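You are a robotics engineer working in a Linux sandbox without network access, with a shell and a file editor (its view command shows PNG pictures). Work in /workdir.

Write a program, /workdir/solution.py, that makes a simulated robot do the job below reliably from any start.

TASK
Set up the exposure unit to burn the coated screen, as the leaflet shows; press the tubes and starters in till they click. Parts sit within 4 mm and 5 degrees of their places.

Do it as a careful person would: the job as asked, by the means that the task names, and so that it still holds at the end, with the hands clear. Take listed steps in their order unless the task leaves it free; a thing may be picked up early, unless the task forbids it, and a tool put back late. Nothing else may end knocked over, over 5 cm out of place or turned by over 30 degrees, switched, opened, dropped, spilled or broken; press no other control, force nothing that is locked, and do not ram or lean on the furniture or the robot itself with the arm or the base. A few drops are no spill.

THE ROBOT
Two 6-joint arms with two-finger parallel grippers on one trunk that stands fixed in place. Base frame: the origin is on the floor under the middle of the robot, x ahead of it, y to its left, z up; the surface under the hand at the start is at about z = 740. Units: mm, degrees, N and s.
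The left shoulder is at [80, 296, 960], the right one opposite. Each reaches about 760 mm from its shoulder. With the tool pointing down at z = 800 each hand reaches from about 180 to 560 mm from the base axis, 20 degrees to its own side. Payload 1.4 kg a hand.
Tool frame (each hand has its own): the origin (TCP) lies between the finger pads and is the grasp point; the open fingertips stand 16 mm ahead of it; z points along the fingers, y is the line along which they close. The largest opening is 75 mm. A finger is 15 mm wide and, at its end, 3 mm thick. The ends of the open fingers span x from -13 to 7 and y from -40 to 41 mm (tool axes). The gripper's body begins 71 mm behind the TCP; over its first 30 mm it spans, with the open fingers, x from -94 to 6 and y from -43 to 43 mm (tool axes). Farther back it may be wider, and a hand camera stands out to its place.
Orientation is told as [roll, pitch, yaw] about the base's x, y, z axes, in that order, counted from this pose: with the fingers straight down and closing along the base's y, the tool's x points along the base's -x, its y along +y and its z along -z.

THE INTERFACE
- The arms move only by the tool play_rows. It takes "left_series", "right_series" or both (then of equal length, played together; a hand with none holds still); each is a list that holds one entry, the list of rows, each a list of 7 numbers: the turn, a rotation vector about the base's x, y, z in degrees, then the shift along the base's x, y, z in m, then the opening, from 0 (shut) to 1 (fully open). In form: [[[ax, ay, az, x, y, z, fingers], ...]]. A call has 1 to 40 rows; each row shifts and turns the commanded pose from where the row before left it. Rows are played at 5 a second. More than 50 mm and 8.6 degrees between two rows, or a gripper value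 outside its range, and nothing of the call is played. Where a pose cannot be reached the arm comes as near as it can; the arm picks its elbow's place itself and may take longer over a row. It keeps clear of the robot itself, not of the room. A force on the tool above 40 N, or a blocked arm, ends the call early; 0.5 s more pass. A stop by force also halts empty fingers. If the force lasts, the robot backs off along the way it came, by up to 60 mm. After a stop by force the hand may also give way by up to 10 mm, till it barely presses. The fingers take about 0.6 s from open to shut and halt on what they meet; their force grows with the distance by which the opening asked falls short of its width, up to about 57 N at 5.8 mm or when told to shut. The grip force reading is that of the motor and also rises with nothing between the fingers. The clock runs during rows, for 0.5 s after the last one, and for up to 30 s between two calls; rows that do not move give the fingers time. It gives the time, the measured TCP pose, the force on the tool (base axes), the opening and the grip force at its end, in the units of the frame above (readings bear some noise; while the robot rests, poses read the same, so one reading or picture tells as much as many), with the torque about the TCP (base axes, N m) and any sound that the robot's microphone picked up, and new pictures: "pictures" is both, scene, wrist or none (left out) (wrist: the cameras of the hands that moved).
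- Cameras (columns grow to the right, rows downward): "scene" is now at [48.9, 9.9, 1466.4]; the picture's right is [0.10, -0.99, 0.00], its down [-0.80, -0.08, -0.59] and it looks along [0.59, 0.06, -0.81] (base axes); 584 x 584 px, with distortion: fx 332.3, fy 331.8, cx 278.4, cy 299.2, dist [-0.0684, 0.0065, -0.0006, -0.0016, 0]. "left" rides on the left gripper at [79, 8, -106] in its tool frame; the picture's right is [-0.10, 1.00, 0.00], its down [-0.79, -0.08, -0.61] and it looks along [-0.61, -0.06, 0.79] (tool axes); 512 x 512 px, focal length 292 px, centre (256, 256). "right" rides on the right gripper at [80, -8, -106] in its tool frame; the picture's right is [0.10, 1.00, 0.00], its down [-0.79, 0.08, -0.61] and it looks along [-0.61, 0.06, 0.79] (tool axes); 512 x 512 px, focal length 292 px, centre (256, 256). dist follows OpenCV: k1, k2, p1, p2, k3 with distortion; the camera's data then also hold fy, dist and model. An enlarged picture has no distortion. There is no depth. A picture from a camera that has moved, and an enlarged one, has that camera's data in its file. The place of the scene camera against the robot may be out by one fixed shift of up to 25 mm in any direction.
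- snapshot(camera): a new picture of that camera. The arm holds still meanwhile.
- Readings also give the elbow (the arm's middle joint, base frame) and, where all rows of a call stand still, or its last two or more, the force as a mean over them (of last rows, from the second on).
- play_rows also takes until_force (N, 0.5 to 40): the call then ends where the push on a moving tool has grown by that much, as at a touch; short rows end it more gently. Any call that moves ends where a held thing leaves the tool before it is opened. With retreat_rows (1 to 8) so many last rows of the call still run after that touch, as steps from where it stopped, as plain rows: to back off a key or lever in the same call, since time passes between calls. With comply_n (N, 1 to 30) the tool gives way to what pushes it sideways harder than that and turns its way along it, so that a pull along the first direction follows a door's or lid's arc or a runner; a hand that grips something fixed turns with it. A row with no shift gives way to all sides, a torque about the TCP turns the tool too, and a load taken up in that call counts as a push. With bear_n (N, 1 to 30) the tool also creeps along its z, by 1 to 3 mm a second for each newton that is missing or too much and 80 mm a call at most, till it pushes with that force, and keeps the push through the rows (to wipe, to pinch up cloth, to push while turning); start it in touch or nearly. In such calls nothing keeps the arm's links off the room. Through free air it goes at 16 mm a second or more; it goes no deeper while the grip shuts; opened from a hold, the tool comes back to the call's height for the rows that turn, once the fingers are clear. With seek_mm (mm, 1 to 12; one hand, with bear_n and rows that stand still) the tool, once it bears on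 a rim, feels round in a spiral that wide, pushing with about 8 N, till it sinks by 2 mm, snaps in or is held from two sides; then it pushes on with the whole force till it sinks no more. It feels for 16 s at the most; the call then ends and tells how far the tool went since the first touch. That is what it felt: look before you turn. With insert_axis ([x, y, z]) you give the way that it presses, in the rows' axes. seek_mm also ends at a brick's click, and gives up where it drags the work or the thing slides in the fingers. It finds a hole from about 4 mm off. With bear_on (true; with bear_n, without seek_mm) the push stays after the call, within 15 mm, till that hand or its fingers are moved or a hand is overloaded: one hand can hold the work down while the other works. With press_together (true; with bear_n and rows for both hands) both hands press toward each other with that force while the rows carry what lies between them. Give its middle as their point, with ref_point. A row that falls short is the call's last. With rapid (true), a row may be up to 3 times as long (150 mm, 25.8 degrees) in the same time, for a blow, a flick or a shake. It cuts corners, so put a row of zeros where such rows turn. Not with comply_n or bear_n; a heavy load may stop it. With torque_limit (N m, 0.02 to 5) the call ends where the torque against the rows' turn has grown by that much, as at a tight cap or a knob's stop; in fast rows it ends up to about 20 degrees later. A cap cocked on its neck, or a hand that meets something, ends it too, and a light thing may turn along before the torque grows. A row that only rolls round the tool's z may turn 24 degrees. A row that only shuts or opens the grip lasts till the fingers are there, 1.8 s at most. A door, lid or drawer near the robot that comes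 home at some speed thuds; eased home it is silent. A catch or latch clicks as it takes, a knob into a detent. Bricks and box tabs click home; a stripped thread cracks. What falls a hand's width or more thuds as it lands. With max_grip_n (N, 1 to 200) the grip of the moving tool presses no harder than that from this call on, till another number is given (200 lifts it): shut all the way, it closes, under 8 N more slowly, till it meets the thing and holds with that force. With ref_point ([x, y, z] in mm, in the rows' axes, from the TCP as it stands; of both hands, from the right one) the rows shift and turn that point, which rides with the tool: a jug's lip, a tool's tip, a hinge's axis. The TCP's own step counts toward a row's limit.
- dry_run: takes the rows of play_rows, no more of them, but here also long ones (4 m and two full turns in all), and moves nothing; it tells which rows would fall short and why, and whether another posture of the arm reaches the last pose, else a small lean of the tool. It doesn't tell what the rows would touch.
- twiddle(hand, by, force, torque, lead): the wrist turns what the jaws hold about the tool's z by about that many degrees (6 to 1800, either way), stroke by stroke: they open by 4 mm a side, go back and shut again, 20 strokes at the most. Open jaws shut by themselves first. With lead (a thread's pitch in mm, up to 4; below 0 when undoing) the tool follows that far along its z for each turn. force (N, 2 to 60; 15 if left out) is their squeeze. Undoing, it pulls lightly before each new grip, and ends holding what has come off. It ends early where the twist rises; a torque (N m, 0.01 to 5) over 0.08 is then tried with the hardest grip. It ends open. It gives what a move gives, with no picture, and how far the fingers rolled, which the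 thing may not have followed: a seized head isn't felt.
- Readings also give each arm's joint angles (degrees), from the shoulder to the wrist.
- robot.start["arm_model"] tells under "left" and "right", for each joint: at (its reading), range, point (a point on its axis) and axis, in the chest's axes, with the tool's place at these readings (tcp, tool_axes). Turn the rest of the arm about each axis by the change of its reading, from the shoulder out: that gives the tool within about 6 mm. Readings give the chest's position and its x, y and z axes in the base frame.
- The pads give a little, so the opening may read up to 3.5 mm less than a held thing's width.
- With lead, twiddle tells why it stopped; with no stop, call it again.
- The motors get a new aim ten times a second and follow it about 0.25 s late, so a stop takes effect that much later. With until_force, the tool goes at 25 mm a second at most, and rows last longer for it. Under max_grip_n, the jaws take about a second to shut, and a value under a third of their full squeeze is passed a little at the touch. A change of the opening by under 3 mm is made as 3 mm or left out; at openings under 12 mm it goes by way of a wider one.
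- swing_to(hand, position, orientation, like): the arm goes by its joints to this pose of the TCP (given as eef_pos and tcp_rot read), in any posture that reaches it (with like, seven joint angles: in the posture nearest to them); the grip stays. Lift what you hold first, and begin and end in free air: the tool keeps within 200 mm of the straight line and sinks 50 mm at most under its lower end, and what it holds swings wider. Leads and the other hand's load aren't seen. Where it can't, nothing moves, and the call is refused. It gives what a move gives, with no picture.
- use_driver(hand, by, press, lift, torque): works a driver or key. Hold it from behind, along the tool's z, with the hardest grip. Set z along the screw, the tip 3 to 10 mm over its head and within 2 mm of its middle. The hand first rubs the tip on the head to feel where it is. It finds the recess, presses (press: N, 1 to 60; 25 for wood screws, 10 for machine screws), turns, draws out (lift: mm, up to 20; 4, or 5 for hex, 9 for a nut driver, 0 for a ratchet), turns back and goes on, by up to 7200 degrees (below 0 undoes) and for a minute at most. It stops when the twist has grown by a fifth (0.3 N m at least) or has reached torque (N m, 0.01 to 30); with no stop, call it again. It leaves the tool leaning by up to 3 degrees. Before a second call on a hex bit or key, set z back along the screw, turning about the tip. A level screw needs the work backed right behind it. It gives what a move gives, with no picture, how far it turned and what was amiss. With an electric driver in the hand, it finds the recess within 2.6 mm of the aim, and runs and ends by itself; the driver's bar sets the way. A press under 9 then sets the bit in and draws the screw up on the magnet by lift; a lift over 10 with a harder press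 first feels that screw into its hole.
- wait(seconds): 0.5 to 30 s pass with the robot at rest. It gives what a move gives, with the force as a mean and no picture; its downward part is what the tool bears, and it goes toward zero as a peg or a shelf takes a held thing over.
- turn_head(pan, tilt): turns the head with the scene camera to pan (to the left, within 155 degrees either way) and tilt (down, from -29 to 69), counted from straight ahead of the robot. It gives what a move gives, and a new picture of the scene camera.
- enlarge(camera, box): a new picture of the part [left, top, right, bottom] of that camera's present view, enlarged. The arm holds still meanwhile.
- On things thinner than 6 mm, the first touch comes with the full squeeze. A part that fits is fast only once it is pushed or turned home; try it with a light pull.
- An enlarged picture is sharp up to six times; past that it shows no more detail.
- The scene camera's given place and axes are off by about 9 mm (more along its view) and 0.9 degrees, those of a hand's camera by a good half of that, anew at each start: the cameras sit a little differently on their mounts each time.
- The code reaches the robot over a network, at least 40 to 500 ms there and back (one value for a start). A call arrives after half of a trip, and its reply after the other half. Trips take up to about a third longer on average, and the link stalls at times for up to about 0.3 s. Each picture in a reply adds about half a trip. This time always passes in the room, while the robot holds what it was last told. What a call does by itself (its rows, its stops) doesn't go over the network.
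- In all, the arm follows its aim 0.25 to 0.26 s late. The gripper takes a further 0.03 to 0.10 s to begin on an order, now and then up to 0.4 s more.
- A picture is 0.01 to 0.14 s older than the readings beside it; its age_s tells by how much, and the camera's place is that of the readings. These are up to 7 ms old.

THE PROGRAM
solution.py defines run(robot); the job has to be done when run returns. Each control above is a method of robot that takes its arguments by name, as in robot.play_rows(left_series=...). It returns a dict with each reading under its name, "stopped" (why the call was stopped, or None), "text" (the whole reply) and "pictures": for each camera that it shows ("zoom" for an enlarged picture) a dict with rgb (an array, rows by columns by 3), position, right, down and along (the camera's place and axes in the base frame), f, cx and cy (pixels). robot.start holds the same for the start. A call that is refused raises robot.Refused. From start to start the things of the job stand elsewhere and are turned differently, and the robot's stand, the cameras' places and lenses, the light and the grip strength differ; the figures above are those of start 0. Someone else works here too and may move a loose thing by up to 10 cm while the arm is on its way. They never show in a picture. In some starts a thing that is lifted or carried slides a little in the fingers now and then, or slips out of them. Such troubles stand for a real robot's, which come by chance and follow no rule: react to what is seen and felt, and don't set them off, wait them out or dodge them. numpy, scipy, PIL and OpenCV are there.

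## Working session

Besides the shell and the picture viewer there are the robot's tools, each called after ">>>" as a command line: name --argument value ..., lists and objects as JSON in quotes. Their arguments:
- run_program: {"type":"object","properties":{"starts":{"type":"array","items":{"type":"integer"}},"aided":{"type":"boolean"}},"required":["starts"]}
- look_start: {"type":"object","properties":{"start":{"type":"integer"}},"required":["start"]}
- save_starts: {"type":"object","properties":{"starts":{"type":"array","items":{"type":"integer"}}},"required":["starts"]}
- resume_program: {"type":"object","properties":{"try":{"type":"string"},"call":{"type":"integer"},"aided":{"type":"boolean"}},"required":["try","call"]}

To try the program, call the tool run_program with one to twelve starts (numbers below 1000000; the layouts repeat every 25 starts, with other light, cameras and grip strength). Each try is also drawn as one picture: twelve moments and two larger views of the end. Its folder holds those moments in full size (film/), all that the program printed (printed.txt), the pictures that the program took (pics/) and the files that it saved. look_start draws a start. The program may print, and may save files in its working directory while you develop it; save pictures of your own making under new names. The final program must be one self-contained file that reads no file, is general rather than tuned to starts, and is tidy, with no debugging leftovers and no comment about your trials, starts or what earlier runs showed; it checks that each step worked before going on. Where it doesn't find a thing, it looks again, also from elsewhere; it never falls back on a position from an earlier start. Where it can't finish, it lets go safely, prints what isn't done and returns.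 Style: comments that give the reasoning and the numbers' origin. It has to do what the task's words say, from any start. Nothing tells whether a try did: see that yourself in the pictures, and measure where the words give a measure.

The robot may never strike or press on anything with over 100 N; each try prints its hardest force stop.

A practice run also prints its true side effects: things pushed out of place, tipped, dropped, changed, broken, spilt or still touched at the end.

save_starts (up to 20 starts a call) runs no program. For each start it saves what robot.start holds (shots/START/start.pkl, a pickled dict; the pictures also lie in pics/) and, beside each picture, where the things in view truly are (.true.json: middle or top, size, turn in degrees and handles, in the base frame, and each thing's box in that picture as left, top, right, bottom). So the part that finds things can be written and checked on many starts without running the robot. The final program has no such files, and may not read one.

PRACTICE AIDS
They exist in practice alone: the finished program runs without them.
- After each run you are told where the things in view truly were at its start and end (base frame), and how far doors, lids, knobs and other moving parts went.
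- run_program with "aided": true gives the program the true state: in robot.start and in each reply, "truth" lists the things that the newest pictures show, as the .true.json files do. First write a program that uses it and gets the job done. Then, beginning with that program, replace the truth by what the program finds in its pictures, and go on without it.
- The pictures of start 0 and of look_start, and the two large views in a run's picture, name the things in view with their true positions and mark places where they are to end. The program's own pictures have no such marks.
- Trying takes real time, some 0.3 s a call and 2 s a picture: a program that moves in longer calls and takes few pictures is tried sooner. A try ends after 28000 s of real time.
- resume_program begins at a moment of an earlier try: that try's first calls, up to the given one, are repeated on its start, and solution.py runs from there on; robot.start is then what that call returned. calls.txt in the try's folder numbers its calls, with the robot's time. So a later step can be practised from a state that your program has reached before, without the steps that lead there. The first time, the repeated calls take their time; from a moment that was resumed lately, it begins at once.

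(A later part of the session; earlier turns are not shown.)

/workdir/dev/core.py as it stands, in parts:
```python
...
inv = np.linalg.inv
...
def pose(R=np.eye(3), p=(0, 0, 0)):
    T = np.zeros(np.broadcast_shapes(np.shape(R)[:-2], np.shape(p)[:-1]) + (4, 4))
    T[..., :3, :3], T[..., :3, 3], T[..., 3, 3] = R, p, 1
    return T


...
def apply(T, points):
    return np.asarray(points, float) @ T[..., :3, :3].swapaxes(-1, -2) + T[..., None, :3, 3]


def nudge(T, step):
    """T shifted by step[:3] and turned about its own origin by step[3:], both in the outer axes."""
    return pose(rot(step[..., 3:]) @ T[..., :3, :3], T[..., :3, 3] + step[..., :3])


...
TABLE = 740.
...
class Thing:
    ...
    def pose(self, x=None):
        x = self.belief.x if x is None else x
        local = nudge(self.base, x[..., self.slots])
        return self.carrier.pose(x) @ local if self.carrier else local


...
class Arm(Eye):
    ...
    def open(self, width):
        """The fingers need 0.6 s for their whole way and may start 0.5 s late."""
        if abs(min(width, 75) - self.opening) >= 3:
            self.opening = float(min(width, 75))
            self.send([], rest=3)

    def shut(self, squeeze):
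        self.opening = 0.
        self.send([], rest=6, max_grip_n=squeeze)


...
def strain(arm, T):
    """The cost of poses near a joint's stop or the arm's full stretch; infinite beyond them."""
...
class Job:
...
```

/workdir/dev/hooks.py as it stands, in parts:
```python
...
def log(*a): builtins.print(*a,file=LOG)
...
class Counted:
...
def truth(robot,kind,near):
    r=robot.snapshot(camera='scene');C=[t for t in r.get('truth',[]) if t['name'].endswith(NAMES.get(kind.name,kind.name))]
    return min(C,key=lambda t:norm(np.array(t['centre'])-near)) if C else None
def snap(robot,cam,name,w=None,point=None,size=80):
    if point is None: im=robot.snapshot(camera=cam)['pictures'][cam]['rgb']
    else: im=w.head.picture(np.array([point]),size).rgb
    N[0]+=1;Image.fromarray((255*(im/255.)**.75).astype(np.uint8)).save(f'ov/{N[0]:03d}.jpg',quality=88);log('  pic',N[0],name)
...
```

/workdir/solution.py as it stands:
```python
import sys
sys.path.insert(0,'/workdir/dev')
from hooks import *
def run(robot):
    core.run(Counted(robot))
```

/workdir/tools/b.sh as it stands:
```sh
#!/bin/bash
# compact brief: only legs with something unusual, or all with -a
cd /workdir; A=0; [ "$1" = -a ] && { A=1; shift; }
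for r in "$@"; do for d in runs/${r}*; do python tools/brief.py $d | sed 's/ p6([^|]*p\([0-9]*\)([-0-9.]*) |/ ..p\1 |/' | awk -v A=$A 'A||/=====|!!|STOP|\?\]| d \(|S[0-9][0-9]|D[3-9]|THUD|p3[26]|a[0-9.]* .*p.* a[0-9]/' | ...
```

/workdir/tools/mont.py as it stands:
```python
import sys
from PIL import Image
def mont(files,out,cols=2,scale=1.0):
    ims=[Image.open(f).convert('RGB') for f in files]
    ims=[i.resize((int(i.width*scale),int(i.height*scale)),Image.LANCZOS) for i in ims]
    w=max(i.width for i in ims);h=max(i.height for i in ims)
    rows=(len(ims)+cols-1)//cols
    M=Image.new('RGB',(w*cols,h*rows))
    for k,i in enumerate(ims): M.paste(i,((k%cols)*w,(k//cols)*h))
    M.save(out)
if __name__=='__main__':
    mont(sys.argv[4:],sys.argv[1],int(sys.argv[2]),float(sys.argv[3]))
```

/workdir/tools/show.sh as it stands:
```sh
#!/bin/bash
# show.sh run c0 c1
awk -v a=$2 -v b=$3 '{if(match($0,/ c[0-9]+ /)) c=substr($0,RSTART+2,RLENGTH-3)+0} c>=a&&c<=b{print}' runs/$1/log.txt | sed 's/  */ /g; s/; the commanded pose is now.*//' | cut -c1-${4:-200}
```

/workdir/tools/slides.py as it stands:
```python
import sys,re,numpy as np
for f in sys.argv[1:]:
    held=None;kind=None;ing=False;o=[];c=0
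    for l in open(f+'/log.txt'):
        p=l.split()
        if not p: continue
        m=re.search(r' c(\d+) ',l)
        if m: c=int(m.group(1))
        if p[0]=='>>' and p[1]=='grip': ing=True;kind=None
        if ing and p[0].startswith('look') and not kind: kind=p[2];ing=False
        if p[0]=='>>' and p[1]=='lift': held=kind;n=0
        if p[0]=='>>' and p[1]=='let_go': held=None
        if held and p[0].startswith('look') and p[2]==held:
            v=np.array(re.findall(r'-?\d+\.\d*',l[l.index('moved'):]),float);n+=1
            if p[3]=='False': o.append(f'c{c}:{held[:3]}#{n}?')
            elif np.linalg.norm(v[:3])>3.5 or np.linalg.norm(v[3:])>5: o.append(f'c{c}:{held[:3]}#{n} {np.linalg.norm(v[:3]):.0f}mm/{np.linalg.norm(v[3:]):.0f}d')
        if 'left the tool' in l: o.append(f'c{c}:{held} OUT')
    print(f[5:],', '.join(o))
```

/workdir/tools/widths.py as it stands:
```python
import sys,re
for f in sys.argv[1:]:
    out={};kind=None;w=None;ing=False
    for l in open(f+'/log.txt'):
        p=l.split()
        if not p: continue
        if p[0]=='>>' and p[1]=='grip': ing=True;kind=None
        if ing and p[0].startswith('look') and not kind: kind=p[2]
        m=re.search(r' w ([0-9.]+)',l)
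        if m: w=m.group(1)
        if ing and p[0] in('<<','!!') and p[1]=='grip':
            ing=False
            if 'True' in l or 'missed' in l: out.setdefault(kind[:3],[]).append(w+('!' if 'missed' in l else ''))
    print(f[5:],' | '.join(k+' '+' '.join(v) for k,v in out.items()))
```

>>> run_program --starts '[3,7,12,13]'

```text
start 3: the program ran to its end; ended at 965 s after 572 calls; force stops 0; side effects: none; picture: runs/027_start3/film.png
truly, at the start (base frame, mm): exposure case middle [573.0, -12.0, 772.0], turned 97.0 degrees; glass plate middle [677.0, 404.0, 764.0], turned -161.0 degrees; film positive middle [627.0, -237.0, 755.0], turned 27.0 degrees; coated screen middle [411.0, 399.0, 759.0], turned 108.0 degrees; pressure pad middle [714.0, -438.0, 770.0], turned -96.0 degrees; steel weight middle [400.0, 259.0, 767.0], turned -124.0 degrees; steel weight middle [550.0, 223.0, 767.0], turned 141.0 degrees; lamp tube middle [485.0, -434.0, 757.0], turned -93.0 degrees; lamp starter middle [520.0, -380.0, 759.0], turned 110.0 degrees; lamp tube middle [405.0, -180.0, 756.0], turned 89.0 degrees; lamp starter middle [392.0, -381.0, 759.0], turned -88.0 degrees; lamp tube middle [475.0, -270.0, 761.0], turned -89.0 degrees; lamp starter middle [445.0, -511.0, 750.0], turned -158.0 degrees; lamp board middle [521.0, -334.0, 750.0], turned -89.0 degrees; glass board middle [533.0, 344.0, 744.0], turned -91.0 degrees; folded teal t-shirt middle [555.0, -729.0, 792.0], turned -90.0 degrees
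truly, at the end (base frame, mm): exposure case middle [477.0, 12.0, 772.0], turned 123.0 degrees; glass plate middle [477.0, 12.0, 811.0], turned 122.0 degrees; film positive middle [467.0, 5.0, 806.0], turned 122.0 degrees; coated screen middle [479.0, 13.0, 811.0], turned 122.0 degrees; pressure pad middle [479.0, 13.0, 826.0], turned -59.0 degrees; steel weight middle [461.0, 45.0, 845.0], turned -110.0 degrees; steel weight middle [498.0, -18.0, 845.0], turned 115.0 degrees; lamp starter middle [472.0, 102.0, 770.0], turned -155.0 degrees; lamp tube middle [527.0, 16.0, 768.0], turned 123.0 degrees; lamp starter middle [434.0, 77.0, 770.0], turned -8.0 degrees; lamp tube middle [490.0, -8.0, 768.0], turned 123.0 degrees; lamp starter middle [396.0, 53.0, 770.0], turned 9.0 degrees
Trying again: the weight is not where it was
The exposure unit is set up.

start 7: the program ran to its end; ended at 1087 s after 720 calls; force stops 0; side effects: none; picture: runs/027_start7/film.png
truly, at the start (base frame, mm): exposure case middle [566.0, -89.0, 772.0], turned -21.0 degrees; glass plate middle [642.0, 299.0, 764.0], turned 174.0 degrees; film positive middle [634.0, -322.0, 755.0], turned -107.0 degrees; coated screen middle [415.0, 361.0, 759.0], turned -53.0 degrees; pressure pad middle [645.0, -485.0, 772.0], turned -25.0 degrees; steel weight middle [369.0, 197.0, 767.0], turned 5.0 degrees; steel weight middle [520.0, 149.0, 767.0], turned 64.0 degrees; lamp tube middle [393.0, -526.0, 757.0], turned 103.0 degrees; lamp starter middle [480.0, -537.0, 759.0], turned 6.0 degrees; lamp tube middle [426.0, -349.0, 761.0], turned -90.0 degrees; lamp starter middle [536.0, -435.0, 759.0], turned 17.0 degrees; lamp tube middle [474.0, -349.0, 761.0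], turned -90.0 degrees; lamp starter middle [518.0, -571.0, 757.0], turned -90.0 degrees; lamp board middle [518.0, -415.0, 750.0], turned -90.0 degrees; glass board middle [504.0, 254.0, 744.0], turned -91.0 degrees
truly, at the end (base frame, mm): exposure case middle [458.0, -131.0, 772.0], turned -2.0 degrees; glass plate middle [457.0, -131.0, 811.0], turned -2.0 degrees; film positive middle [459.0, -119.0, 806.0], turned -1.0 degrees; coated screen middle [458.0, -134.0, 811.0], turned 179.0 degrees; pressure pad middle [460.0, -135.0, 826.0], turned -1.0 degrees; steel weight middle [423.0, -135.0, 845.0], turned -55.0 degrees; steel weight middle [497.0, -136.0, 845.0], turned -116.0 degrees; lamp tube middle [434.0, -129.0, 768.0], turned 178.0 degrees; lamp tube middle [433.0, -174.0, 768.0], turned -2.0 degrees; lamp tube middle [435.0, -84.0, 768.0], turned -1.0 degrees
Trying again: the starter is not where it was
The exposure unit is set up.

start 12: the program ran to its end; ended at 1162 s after 739 calls; force stops 0; side effects: none; picture: runs/027_start12/film.png
truly, at the start (base frame, mm): exposure case middle [583.0, 64.0, 772.0], turned 25.0 degrees; glass plate middle [729.0, 437.0, 764.0], turned -104.0 degrees; film positive middle [632.0, -171.0, 755.0], turned -159.0 degrees; coated screen middle [530.0, 483.0, 759.0], turned 95.0 degrees; pressure pad middle [755.0, -372.0, 771.0], turned -43.0 degrees; steel weight middle [500.0, 350.0, 767.0], turned -64.0 degrees; steel weight middle [416.0, 293.0, 767.0], turned 4.0 degrees; lamp tube middle [429.0, -220.0, 761.0], turned -90.0 degrees; lamp starter middle [614.0, -432.0, 759.0], turned 68.0 degrees; lamp tube middle [479.0, -259.0, 760.0], turned 84.0 degrees;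 lamp starter middle [413.0, -336.0, 759.0], turned 128.0 degrees; lamp tube middle [524.0, -431.0, 757.0], turned 75.0 degrees; lamp starter middle [457.0, -525.0, 750.0], turned -100.0 degrees; lamp board middle [570.0, -285.0, 750.0], turned -90.0 degrees; glass board middle [575.0, 417.0, 744.0], turned -94.0 degrees; folded teal t-shirt middle [605.0, -679.0, 792.0], turned -90.0 degrees
truly, at the end (base frame, mm): exposure case middle [507.0, 107.0, 772.0], turned 14.0 degrees; glass plate middle [507.0, 108.0, 811.0], turned 15.0 degrees; film positive middle [505.0, 119.0, 806.0], turned 16.0 degrees; coated screen middle [509.0, 105.0, 811.0], turned 15.0 degrees; pressure pad middle [510.0, 104.0, 826.0], turned 15.0 degrees; steel weight middle [546.0, 113.0, 845.0], turned -48.0 degrees; steel weight middle [475.0, 94.0, 845.0], turned -22.0 degrees; lamp tube middle [495.0, 58.0, 768.0], turned -166.0 degrees; lamp starter middle [571.0, 171.0, 770.0], turned -158.0 degrees; lamp tube middle [472.0, 145.0, 768.0], turned 14.0 degrees
Trying again: the screen is not where it was
Trying again: something has slipped out of the left hand
The exposure unit is set up.

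start 13: the program ran to its end; ended at 830 s after 575 calls; force stops 0; side effects: none; picture: runs/027_start13/film.png
truly, at the start (base frame, mm): exposure case middle [457.0, 68.0, 772.0], turned 8.0 degrees; glass plate middle [660.0, 414.0, 764.0], turned 76.0 degrees; film positive middle [568.0, -237.0, 755.0], turned -85.0 degrees; coated screen middle [409.0, 502.0, 759.0], turned -105.0 degrees; pressure pad middle [692.0, -381.0, 771.0], turned -13.0 degrees; steel weight middle [449.0, 252.0, 767.0], turned 150.0 degrees; steel weight middle [383.0, 192.0, 757.0], turned 175.0 degrees; lamp tube middle [369.0, -250.0, 761.0], turned -89.0 degrees; lamp starter middle [477.0, -392.0, 759.0], turned 172.0 degrees; lamp tube middle [417.0, -250.0, 761.0], turned -89.0 degrees; lamp starter middle [354.0, -421.0, 759.0], turned -120.0 degrees; lamp tube middle [465.0, -249.0, 761.0], turned -89.0 degrees; lamp starter middle [523.0, -401.0, 759.0], turned 66.0 degrees; lamp board middle [511.0, -314.0, 750.0], turned -89.0 degrees; glass board middle [522.0, 381.0, 744.0], turned -90.0 degrees; folded teal t-shirt middle [555.0, -679.0, 792.0], turned -90.0 degrees
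truly, at the end (base frame, mm): exposure case middle [457.0, 68.0, 772.0], turned 8.0 degrees; glass plate middle [456.0, 68.0, 811.0], turned 8.0 degrees; film positive middle [453.0, 80.0, 806.0], turned 7.0 degrees; coated screen middle [457.0, 66.0, 811.0], turned -172.0 degrees; pressure pad middle [458.0, 67.0, 826.0], turned 7.0 degrees; steel weight middle [423.0, 62.0, 845.0], turned -158.0 degrees; steel weight middle [496.0, 71.0, 845.0], turned -75.0 degrees; lamp tube middle [427.0, 110.0, 768.0], turned -172.0 degrees; lamp starter middle [534.0, 79.0, 770.0], turned -113.0 degrees; lamp tube middle [433.0, 66.0, 768.0], turned -172.0 degrees; lamp starter middle [540.0, 35.0, 770.0], turned -163.0 degrees; lamp tube middle [439.0, 21.0, 768.0], turned -172.0 degrees; lamp starter middle [528.0, 124.0, 770.0], turned -118.0 degrees
The exposure unit is set up.
```

```bash
cd /workdir && tools/b.sh 027; python tools/slides.py runs/027*; python tools/widths.py runs/027* | sed 's/| sta [^|]*//'
```

```text
===== runs/027_start12
c61 d (left 2.5 T 20) case L18 | i
c522 c (left 3.5 T 10) screen L103 ?scr103 !!the screen is not where it was') EMPTY | i i ?scr105
c618 c (left 1.1 T 5) weight L124 STOP(c632 the held thing left the tool; ) !!something has slipped out of the left hand') EMPTY | i i [weig] S128 i
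===== runs/027_start13
 [case] [leaf] [glas] [film] [scre] [pad] [tube] [star] [weig] S1 i i i i i i i i i i i i [weig] S17 i
===== runs/027_start3
c62 d (left 3.0 T 20) case L18 | i
c506 c (left 2.2 T 25) weight L95 ?wei95 !!the weight is not where it was') EMPTY | i i
===== runs/027_start7
 [case] [leaf] [glas] [film] [scre] [pad] [tube] [star?] [star] [weig] S1 i i i i i i i i i i i i
c62 d (right 1.7 T 20) case L18 | i
c317 c (right 20.0 F 20) starter L61 ?sta61 !!the starter is not where it was') EMPTY | i i ?sta63 ?sta64 [star] S65 i
027_start12 c632:weight OUT
027_start13 c220:sta#1 4mm/0d, c417:fil#1 12mm/1d
027_start3 c113:tub#1 4mm/1d
027_start7 c377:sta#1?
027_start12 cas 11.9 | tub 14.6 14.6 14.4 | gla 21.8 21.8 9.8 | fil 13.0 13.3 | scr 15.3 | pad 6.6 49.1 | wei 33.0 33.0 33.0 34.9
027_start13 tub 14.7 14.7 14.3 | gla 21.7 | fil 13.3 | scr 15.0 | pad 6.6 | wei 34.3 33.2
027_start3 cas 12.0 | tub 14.6 14.4 14.6 | gla 9.9 | fil 13.3 | scr 15.2 | pad 11.2 11.2 | wei 33.1 33.1
027_start7 cas 12.0 | tub 14.6 14.6 14.6 | gla 21.8 21.8 | fil 13.2 13.2 | scr 15.2 | pad 49.2 | wei 34.8 35.4 35.4
```

```bash
cd /workdir && tools/show.sh 027_start12 624 633 | grep -v '^<<\|^ displ\|^!!\|look.* case' | sed 's/ t[0-9]* at//' | cut -c1-165 | head -24;  python tools/mont.py v/a.png 4 0.6 runs/027_start12/ov/{124,125,126,103,104,105,106}.jpg runs/027_start3/ov/095.jpg
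```

```text
 l c625 [417. 292.7 784.1] lag [ 5.8 -1.1 8.4] [-1.2 -0.7 -1.8 2. 2. 1.5] sp164 F [1. 1. 1.] w 46.3
 miss [-1. 0.4 0.7 0.1 0. -0.1]
 l c626 [417.9 293.2 777.6] lag [ 4. -1.5 8.4] [-1.2 -0.8 -1.5 2.2 2.2 1.4] sp165 F [-1. 0. 3.] w 46.3
 miss [-2. -0.3 0.2 0.1 0.2 -0.1]
 l c627 [414.6 292.6 772.2] lag [ 5.4 -1.4 8.8] [-1.2 -0.9 -1.5 1.9 2. 1.3] sp167 F [-4. 0. 1.] w 46.3
 miss [ 1.2 0. 0.4 -0.2 -0.3 0. ]
 l c628 [414.8 292.8 771.8] lag [ 5.2 -1.6 9.2] [-1.2 -1.1 -1.3 1.9 2.1 1.7] sp166 F [-0. 1. 0.] w 33.0
>> lift c628 03:40:13
 l c629 [408.5 292.2 783.8] lag [11. -0.9 19.2] [-1.1 -2.1 -2.5 2.9 1.8 1.3] sp166 F [-0. 0. -4.] w 33.0
 miss [ 6.3 0.6 9.8 -0.1 -1.2 -0. ]
 l c630 [414.2 294.1 804.6] lag [10.3 -2.4 19.3] [-1.2 -2.1 -2.3 2.5 1.6 1.7] sp160 F [ 0. -0. -4.] w 33.0
 miss [ 0.7 -1.2 -0.6 -0.1 -0.2 0.3]
 look126 left weight True sc [0.9] n 170 innov [-0.1 -0.3 0.2 -0.1 0.1 -0. ] moved [-0.1 -0.3 0.1 -0.1 0.1 0. ]
>> lower pad c631 03:40:19
 l c632 [409.9 268.6 847.6] lag [ 60.4 -188.4 70.4] [ -37. 13.1 -36.3 20.3 9. -130.2] sp141 F [-0. -0. 0.] w 0.0 stopped in row 9 (left hand): the held thing left th
>> empty_hand c632 03:40:24
 l c633 [415.8 264.6 864.7] lag [1. 0.2 3.3] [-0.1 -0.7 0.1 -0.1 0.3 0.2] sp134 F [-1. 0. -1.] w 0.0
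>> let_go . c633 03:40:26
```

View /workdir/v/a.png

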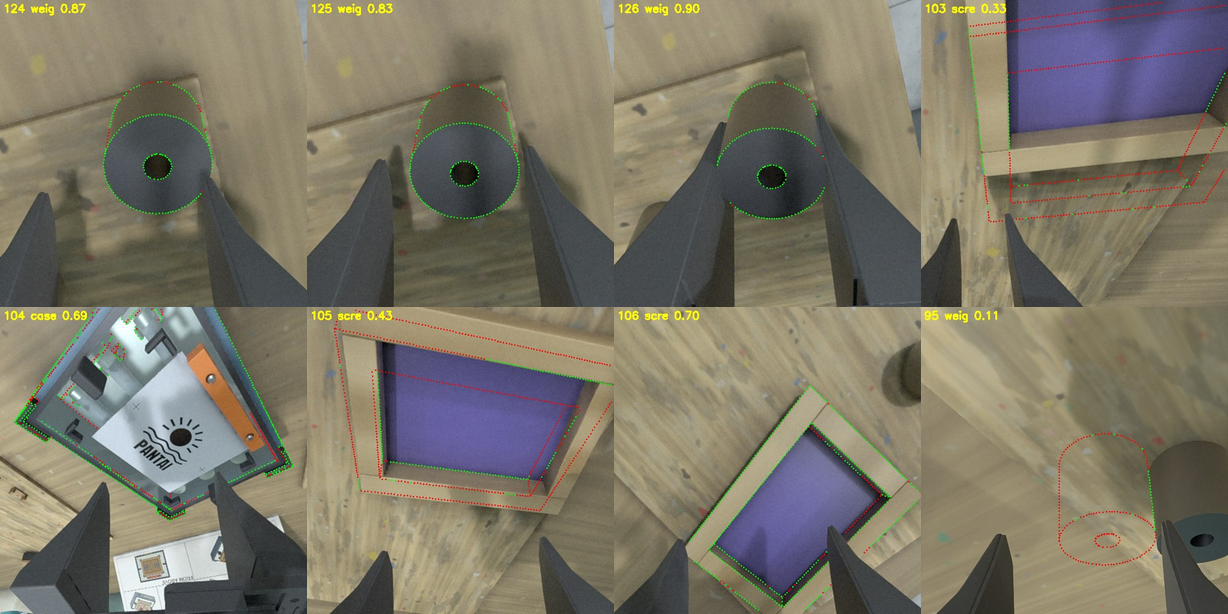

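```bash
cd /workdir && cat > dev/drop.py <<'E'
import sys
sys.path.insert(0,'/workdir/dev')
from hooks import *
def inject(robot,kinds,seed=0,skip={}):
    rng=np.random.default_rng(int(abs(robot.start['left_eef_pos'][0])*10)+seed);todo=set(kinds);_go=Job.go
    def go(job,arm,T):
        th=arm.held
        if th and job.leg.last and th.kind.name in todo and sum(t.kind is th.kind for t in job.seated)>=skip.get(th.kind.name,0):
            todo.remove(th.kind.name)
            for _ in range(50):
                G=nudge(T,np.r_[rng.uniform(-55,55,2),0,0,0,rng.uniform(-40,40)]);G[2,3]+=max(0,(TABLE+75-apply(G@inv(arm.pose())@th.pose(),th.model.corners)[:,2].min()))
                if strain(arm,G)<3: break
            _go(job,arm,G);arm.held=None;arm.open(arm.width+12);arm.held=th
            t=truth(robot,th.kind,th.pose()[:3,3]);log('DROPPED',th.kind.name,t and (t['centre'],t.get('turn')));snap(robot,arm.name,'dropped')
            arm.shut(th.kind.squeeze)
        _go(job,arm,T)
    Job.go=go
def run(robot):
    robot=Counted(robot);inject(robot,'tube starter glass film screen pad weight'.split(),0,dict(tube=1,starter=1))
    core.run(robot)
E
cp dev/drop.py solution.py
```

```text
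(no output)
```

>>> run_program --starts '[29,30,38]' --aided true

```text
start 29: the program ran to its end; ended at 329 s after 177 calls; force stops 0; side effects: none; picture: runs/028_start29/film.png
truly, at the start (base frame, mm): exposure case middle [361.0, 49.0, 772.0], turned -79.0 degrees; glass plate middle [568.0, 454.0, 764.0], turned 125.0 degrees; film positive middle [505.0, -212.0, 755.0], turned -93.0 degrees; coated screen middle [315.0, 484.0, 759.0], turned -120.0 degrees; pressure pad middle [565.0, -372.0, 772.0], turned -5.0 degrees; steel weight middle [465.0, 229.0, 758.0], turned 77.0 degrees; steel weight middle [334.0, 329.0, 767.0], turned 165.0 degrees; lamp tube middle [260.0, -380.0, 757.0], turned -49.0 degrees; lamp starter middle [385.0, -393.0, 759.0], turned 68.0 degrees; lamp tube middle [333.0, -211.0, 761.0], turned -93.0 degrees; lamp starter middle [463.0, -379.0, 759.0], turned 176.0 degrees; lamp tube middle [381.0, -214.0, 761.0], turned -93.0 degrees; lamp starter middle [443.0, -312.0, 759.0], turned 35.0 degrees; lamp board middle [422.0, -282.0, 750.0], turned -93.0 degrees; glass board middle [433.0, 418.0, 744.0], turned -91.0 degrees; folded teal t-shirt middle [455.0, -679.0, 792.0], turned -90.0 degrees
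truly, at the end (base frame, mm): exposure case middle [361.0, 49.0, 772.0], turned -79.0 degrees; glass plate middle [568.0, 454.0, 764.0], turned 125.0 degrees; film positive middle [505.0, -212.0, 755.0], turned -93.0 degrees; coated screen middle [315.0, 484.0, 759.0], turned -120.0 degrees; pressure pad middle [565.0, -372.0, 772.0], turned -5.0 degrees; steel weight middle [465.0, 229.0, 758.0], turned 77.0 degrees; steel weight middle [334.0, 329.0, 767.0], turned 165.0 degrees; lamp tube middle [358.0, 73.0, 768.0], turned 101.0 degrees; lamp starter middle [385.0, -393.0, 759.0], turned 68.0 degrees; lamp tube middle [387.0, 45.0, 756.0], turned -79.0 degrees; lamp starter middle [463.0, -379.0, 759.0], turned 176.0 degrees; lamp tube middle [313.0, 64.0, 768.0], turned -79.0 degrees; lamp starter middle [443.0, -312.0, 759.0], turned 35.0 degrees
Trying again: something has slipped out of the right hand
Trying again: there is no tube that can be brought to its place
Trying again: there is no tube that can be brought to its place
Trying again: there is no tube that can be brought to its place
Trying again: there is no tube that can be brought to its place
Trying again: there is no tube that can be brought to its place
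Trying again: there is no tube that can be brought to its place
Trying again: there is no tube that can be brought to its place
Trying again: there is no tube that can be brought to its place
Giving up: it went wrong too often
Not put in: tube, starter, starter, starter, glass, film, screen, pad, weight, weight

start 30: the program ran to its end; ended at 957 s after 775 calls; force stops 0; side effects: none; picture: runs/028_start30/film.png
truly, at the start (base frame, mm): exposure case middle [464.0, -52.0, 772.0], turned -175.0 degrees; glass plate middle [542.0, 324.0, 764.0], turned -88.0 degrees; film positive middle [544.0, -245.0, 755.0], turned -90.0 degrees; coated screen middle [366.0, 362.0, 759.0], turned -88.0 degrees; pressure pad middle [613.0, -445.0, 772.0], turned 145.0 degrees; steel weight middle [264.0, 245.0, 757.0], turned 84.0 degrees; steel weight middle [308.0, 178.0, 767.0], turned 36.0 degrees; lamp tube middle [325.0, -266.0, 761.0], turned -90.0 degrees; lamp starter middle [415.0, -294.0, 759.0], turned 87.0 degrees; lamp tube middle [373.0, -266.0, 761.0], turned -90.0 degrees; lamp starter middle [342.0, -460.0, 759.0], turned -61.0 degrees; lamp tube middle [446.0, -415.0, 757.0], turned -38.0 degrees; lamp starter middle [270.0, -362.0, 750.0], turned 165.0 degrees; lamp board middle [466.0, -331.0, 750.0], turned -90.0 degrees; glass board middle [467.0, 321.0, 744.0], turned -88.0 degrees
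truly, at the end (base frame, mm): exposure case middle [464.0, -52.0, 772.0], turned -175.0 degrees; glass plate middle [542.0, 324.0, 764.0], turned -88.0 degrees; film positive middle [543.0, -245.0, 755.0], turned -90.0 degrees; coated screen middle [366.0, 362.0, 759.0], turned -88.0 degrees; pressure pad middle [613.0, -445.0, 772.0], turned 145.0 degrees; steel weight middle [264.0, 245.0, 757.0], turned 84.0 degrees; steel weight middle [308.0, 178.0, 767.0], turned 36.0 degrees; lamp tube middle [484.0, -6.0, 768.0], turned -175.0 degrees; lamp starter middle [415.0, -294.0, 759.0], turned 87.0 degrees; lamp tube middle [484.0, -86.0, 756.0], turned 38.0 degrees; lamp starter middle [341.0, -460.0, 759.0], turned -61.0 degrees; lamp tube middle [437.0, -412.0, 757.0], turned -38.0 degrees; lamp starter middle [270.0, -362.0, 751.0], turned 165.0 degrees
Trying again: something has slipped out of the right hand
Trying again: the right arm was stopped
Trying again: the tube does not go in
Trying again: the tube does not go in
Trying again: something has slipped out of the right hand
Trying again: the tube does not go in
Trying again: the tube does not go in
Trying again: the tube does not go in
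Giving up: it went wrong too often
Not put in: tube, tube, starter, starter, starter, glass, film, screen, pad, weight, weight

start 38: the program ran to its end; ended at 488 s after 314 calls; force stops 0; side effects: none; picture: runs/028_start38/film.png
truly, at the start (base frame, mm): exposure case middle [457.0, 68.0, 772.0], turned 8.0 degrees; glass plate middle [660.0, 413.0, 764.0], turned 76.0 degrees; film positive middle [568.0, -237.0, 755.0], turned -85.0 degrees; coated screen middle [409.0, 501.0, 759.0], turned -105.0 degrees; pressure pad middle [692.0, -381.0, 771.0], turned -13.0 degrees; steel weight middle [449.0, 252.0, 767.0], turned 150.0 degrees; steel weight middle [383.0, 192.0, 757.0], turned 175.0 degrees; lamp tube middle [369.0, -250.0, 761.0], turned -89.0 degrees; lamp starter middle [477.0, -392.0, 759.0], turned 172.0 degrees; lamp tube middle [417.0, -250.0, 761.0], turned -89.0 degrees; lamp starter middle [354.0, -421.0, 759.0], turned -120.0 degrees; lamp tube middle [465.0, -249.0, 761.0], turned -89.0 degrees; lamp starter middle [523.0, -401.0, 759.0], turned 66.0 degrees; glass board middle [522.0, 381.0, 744.0], turned -90.0 degrees; lamp board middle [511.0, -314.0, 750.0], turned -89.0 degrees; folded teal t-shirt middle [555.0, -679.0, 792.0], turned -90.0 degrees
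truly, at the end (base frame, mm): exposure case middle [457.0, 68.0, 772.0], turned 8.0 degrees; glass plate middle [660.0, 413.0, 764.0], turned 76.0 degrees; film positive middle [567.0, -237.0, 755.0], turned -85.0 degrees; coated screen middle [409.0, 501.0, 759.0], turned -105.0 degrees; pressure pad middle [691.0, -381.0, 771.0], turned -13.0 degrees; steel weight middle [449.0, 252.0, 767.0], turned 150.0 degrees; steel weight middle [383.0, 192.0, 757.0], turned 175.0 degrees; lamp tube middle [439.0, 21.0, 768.0], turned -172.0 degrees; lamp starter middle [477.0, -390.0, 759.0], turned 90.0 degrees; lamp tube middle [422.0, 95.0, 756.0], turned 151.0 degrees; lamp starter middle [355.0, -422.0, 759.0], turned -29.0 degrees; lamp tube middle [485.0, -200.0, 757.0], turned -90.0 degrees; lamp starter middle [524.0, -402.0, 759.0], turned -27.0 degrees
Trying again: something has slipped out of the right hand
Trying again: the right arm is held up
Trying again: the right arm is held up
Trying again: the right arm fell short
Trying again: the right arm is held up
Trying again: the right arm fell short
Trying again: the right arm fell short
Trying again: the right arm fell short
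Giving up: it went wrong too often
Trying again: the right arm is held up
Trying again: the right arm fell short
Not put in: tube, tube, starter, starter, starter, glass, film, screen, pad, weight, weight
```

```bash
cd /workdir && W=420 tools/b.sh -a 028 | cut -c1-420; grep -h -A1 DROPPED runs/028*/log.txt; grep -h "find.*tube 3" runs/028*/log.txt | cut -c1-200 | head -12
```

```text
===== runs/028_start29
 [case] [leaf] [glas] [film] [scre] [pad] [tube] [star] [weig] S1 i i i i i i i i i i i i
c61 c (right 2.1 T 0) tube L18 a0.4 ..p20 |
c92 c (right 2.2 T 10) tube L23 !!something has slipped out of the right hand') EMPTY | i i [tube?] [tube?] [tube] S28 i ?tub29 ?tub30 [tube] S31 i ?tub32
c145 c (right 3.9 T 0) tube L34 a0.7 ..p20 | !!there is no tube that can be brought to its place') !!there is no tube that can be brought to its place') !!there is no tube that can be brought to its place') !!there is no tube that can be brought to its place') !!there is no tube that can be brought to its place') !!there is no tube that can be brought to its place') !!there is no tube that can be brought to its place
===== runs/028_start30
 [case] [leaf] [glas] [film] [scre] [pad] [tube] [star] [weig?] [weig] S1 i i i i i i i i i i i i
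c66 c (right 3.5 T 10) tube L18 a2.1 a0.9 ..p16 |
c97 c (right 3.0 T 10) tube L23 !!something has slipped out of the right hand') EMPTY | i i [tube?] [tube?] [tube] S28 i ?tub29 ?tub30 [tube?] [tube] S31 i
c151 c (right 3.9 T 10) tube L33 a1.1 p6(-0.2) p9(0.1) p12(0.6) p16(1.3) p20(2.1) p24(2.6) p28(4.7) p32(9.) p36(13.) STOP(c188 the arm was blocked; the comma) !!the right arm was stopped') EMPTY | i i
c202 c (right 4.3 T 10) tube L40 a1.4 a2.9 a1.5 p6(-0.9) p9(-0.5) p12(0.6) p16(0.9) p20(1.6) p24(2.8) p28(4.2) p32(10.) STOP(c242 the arm was blocked; the comma) p36(-0.8) a1.1 p6(-0.5) p9(-0.) p12(0.8) p16(1.3) p20(1.7) p24(2.5) p28(4.6) p32(9.9) STOP(c264 the arm was blocked; the comma) p36(-0.8) a2.6 a1.1 p6(-1.) p9(-0.7) p12(-0.2) p16(0.2) p20(0.7) p24(3.2) p28(3.4) STOP(c293 the arm was blocked; the comma) p32(-
c310 c (right 4.1 T 20) tube L51 a1.5 a1.3 p6(-1.1) p9(-0.4) p12(0.9) p16(1.4) p20(2.) p24(4.3) p28(8.5) p32(10.) STOP(c346 the arm was blocked; the comma) p36(-0.9) a3.2 a0.9 p6(-0.7) p9(-0.1) p12(0.6) p16(1.4) p20(2.2) p24(3.) p28(8.8) p32(9.6) STOP(c370 the arm was blocked; the comma) p36(-1.5) a1.3 p6(-0.1) p9(0.3) p12(0.7) p16(1.6) p20(2.4) p24(4.6) p28(9.6) STOP(c391 the arm was blocked; the comma) p32(-1.) STO
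c408 c (right 4.9 T 10) tube L62 STOP(c421 the held thing left the tool; ) !!something has slipped out of the right hand') EMPTY | i i [tube] S66 i
c441 c (right 3.6 T 10) tube L68 a2.6 a0.6 p6(-0.6) p9(0.3) p12(0.) p16(1.1) p20(1.6) p24(2.2) p28(4.2) p32(9.4) STOP(c485 the arm was blocked; the comma) p36(0.7) a2.4 a1.4 a1.4 p6(-0.5) p9(-0.6) p12(-0.1) p16(1.3) p20(1.7) p24(2.5) p28(4.1) p32(9.1) STOP(c517 the arm was blocked; the comma) p36(-0.5) a0.5 p6(-0.4) p9(0.6) p12(0.6) p16(1.7) p20(2.4) p24(3.1) p28(4.2) p32(9.4) STOP(c539 the arm was blocked; the comma
c554 c (right 4.5 T 20) tube L79 a1.6 a2.8 a0.7 p6(-2.) p9(-0.8) p12(0.6) p16(1.3) p20(2.3) p24(2.8) p28(5.3) p32(10.2) STOP(c598 the arm was blocked; the comma) p36(-1.1) a3.2 a1.3 a1.4 p6(-1.) p9(0.1) p12(0.8) p16(1.6) p20(2.1) p24(4.1) p28(8.2) STOP(c621 the arm was blocked; the comma) p32(-0.9) STOP(c623 the arm was blocked; the comma) p36(-0.6) a2.1 a0.3 p6(0.5) p9(0.7) p12(1.7) p16(2.3) p20(3.1) p24(4.8) p28(5.
c661 c (right 5.0 T 20) tube L90 a3.2 a1.1 p6(-1.1) p9(0.5) p12(0.8) p16(1.8) p20(2.4) p24(4.6) p28(7.8) STOP(c695 the arm was blocked; the comma) p32(-1.1) STOP(c697 the arm was blocked; the comma) p36(-0.3) a1.9 a0.8 p6(-2.5) p9(-2.) p12(-1.8) p16(-0.8) p20(-0.3) p24(0.5) p28(6.2) STOP(c727 the arm was blocked; the comma) p32(-2.4) STOP(c729 the arm was blocked; the comma) p36(-2.1) a0.8 p6(-0.7) p9(-0.3) p12(0.2) 
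===== runs/028_start38
 [case] [leaf?] [leaf] [glas] [film] [scre] [pad] [tube] [star] [weig] S1 i i i i i i i i i i i i
c61 c (right 2.4 T 10) tube L18 a1.5 a1.2 ..p20 |
c93 c (right 3.2 T 10) tube L23 !!something has slipped out of the right hand') EMPTY | i i [tube] S28 i [tube] S29 i [tube] S30 i
c150 c (right 4.1 T 20) tube L32 a2.6 a0.4 p6(-10.2) a5.2 a2.3 a2.2 p6(-9.8) !!the right arm is held up') EMPTY | i i ?tub41 ?tub42 [tube] S43 i
c233 c (right 4.6 T 20) tube L45 a1.4 a0.6 p6(0.6) p9(2.1) p12(3.4) p16(4.4) p20(5.5) p24(7.8) p28(9.3) p32(14.6) STOP(c269 the arm was blocked; the comma) p36(-2.3) a1.1 p6(0.) p9(2.5) p12(3.1) p16(4.5) p20(5.6) p24(8.) p28(8.9) p32(11.5) p36(15.7) !!the right arm is held up') EMPTY !!the right arm fell short') EMPTY !!the right arm is held up') EMPTY !!the right arm fell short') EMPTY !!the right arm fell short') E
DROPPED tube ([388.0, 41.0, 759.0], None)
  pic 26 dropped
--
DROPPED tube ([484.0, -85.0, 756.0], None)
  pic 26 dropped
--
DROPPED tube ([439.0, 21.0, 768.0], None)
  pic 26 dropped
  find scene tube 3 [array([380., 163., 773.])] [0.0, 0.0, 0.28, 0.65, 0.56, 0.0, 0.26, 0.33, 0.0, 0.14, 0.0, 0.4, 0.71]
  find scene tube 3 [array([ 539., -133.,  773.])] [0.31, 0.39, 0.5, 0.47, 0.95, 0.5, 0.95, 0.56, 0.96, 0.54, 0.0, 0.53, 0.96]
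```

```bash
cd /workdir && ls && wc -l src/*.py && cat tools/build.py && cat dev/full.py dev/drop.py && ls runs | tail -20
```

```text
dev
pics
runs
shots
solution.py
src
start0
tools
v
  125 src/10_geometry.py
   91 src/20_model.py
  133 src/30_shapes.py
   83 src/35_kinds.py
  223 src/40_vision.py
   91 src/50_finding.py
  263 src/60_robot.py
  216 src/70_world.py
  264 src/80_planning.py
  287 src/90_job.py
 1776 total
import glob,sys
src='\n\n'.join(open(f).read().rstrip('\n')+'\n' for f in sorted(glob.glob('/workdir/src/*.py')))
open('/workdir/dev/core.py','w').write(src)
if 'final' in sys.argv: open('/workdir/solution.py','w').write(src)
print(len(src.splitlines()),'lines')
import sys
sys.path.insert(0,'/workdir/dev')
from hooks import *
def run(robot):
    core.run(Counted(robot))
import sys
sys.path.insert(0,'/workdir/dev')
from hooks import *
def inject(robot,kinds,seed=0,skip={}):
    rng=np.random.default_rng(int(abs(robot.start['left_eef_pos'][0])*10)+seed);todo=set(kinds);_go=Job.go
    def go(job,arm,T):
        th=arm.held
        if th and job.leg.last and th.kind.name in todo and sum(t.kind is th.kind for t in job.seated)>=skip.get(th.kind.name,0):
            todo.remove(th.kind.name)
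            for _ in range(50):
                G=nudge(T,np.r_[rng.uniform(-55,55,2),0,0,0,rng.uniform(-40,40)]);G[2,3]+=max(0,(TABLE+75-apply(G@inv(arm.pose())@th.pose(),th.model.corners)[:,2].min()))
                if strain(arm,G)<3: break
            _go(job,arm,G);arm.held=None;arm.open(arm.width+12);arm.held=th
            t=truth(robot,th.kind,th.pose()[:3,3]);log('DROPPED',th.kind.name,t and (t['centre'],t.get('turn')));snap(robot,arm.name,'dropped')
            arm.shut(th.kind.squeeze)
        _go(job,arm,T)
    Job.go=go
def run(robot):
    robot=Counted(robot);inject(robot,'tube starter glass film screen pad weight'.split(),0,dict(tube=1,starter=1))
    core.run(robot)
019_start3
020_start3
021_start3
022_start1
023_start2
024_start2
025_start11
025_start12
025_start13
025_start14
025_start3
025_start7
026_start3
027_start12
027_start13
027_start3
027_start7
028_start29
028_start30
028_start38
```

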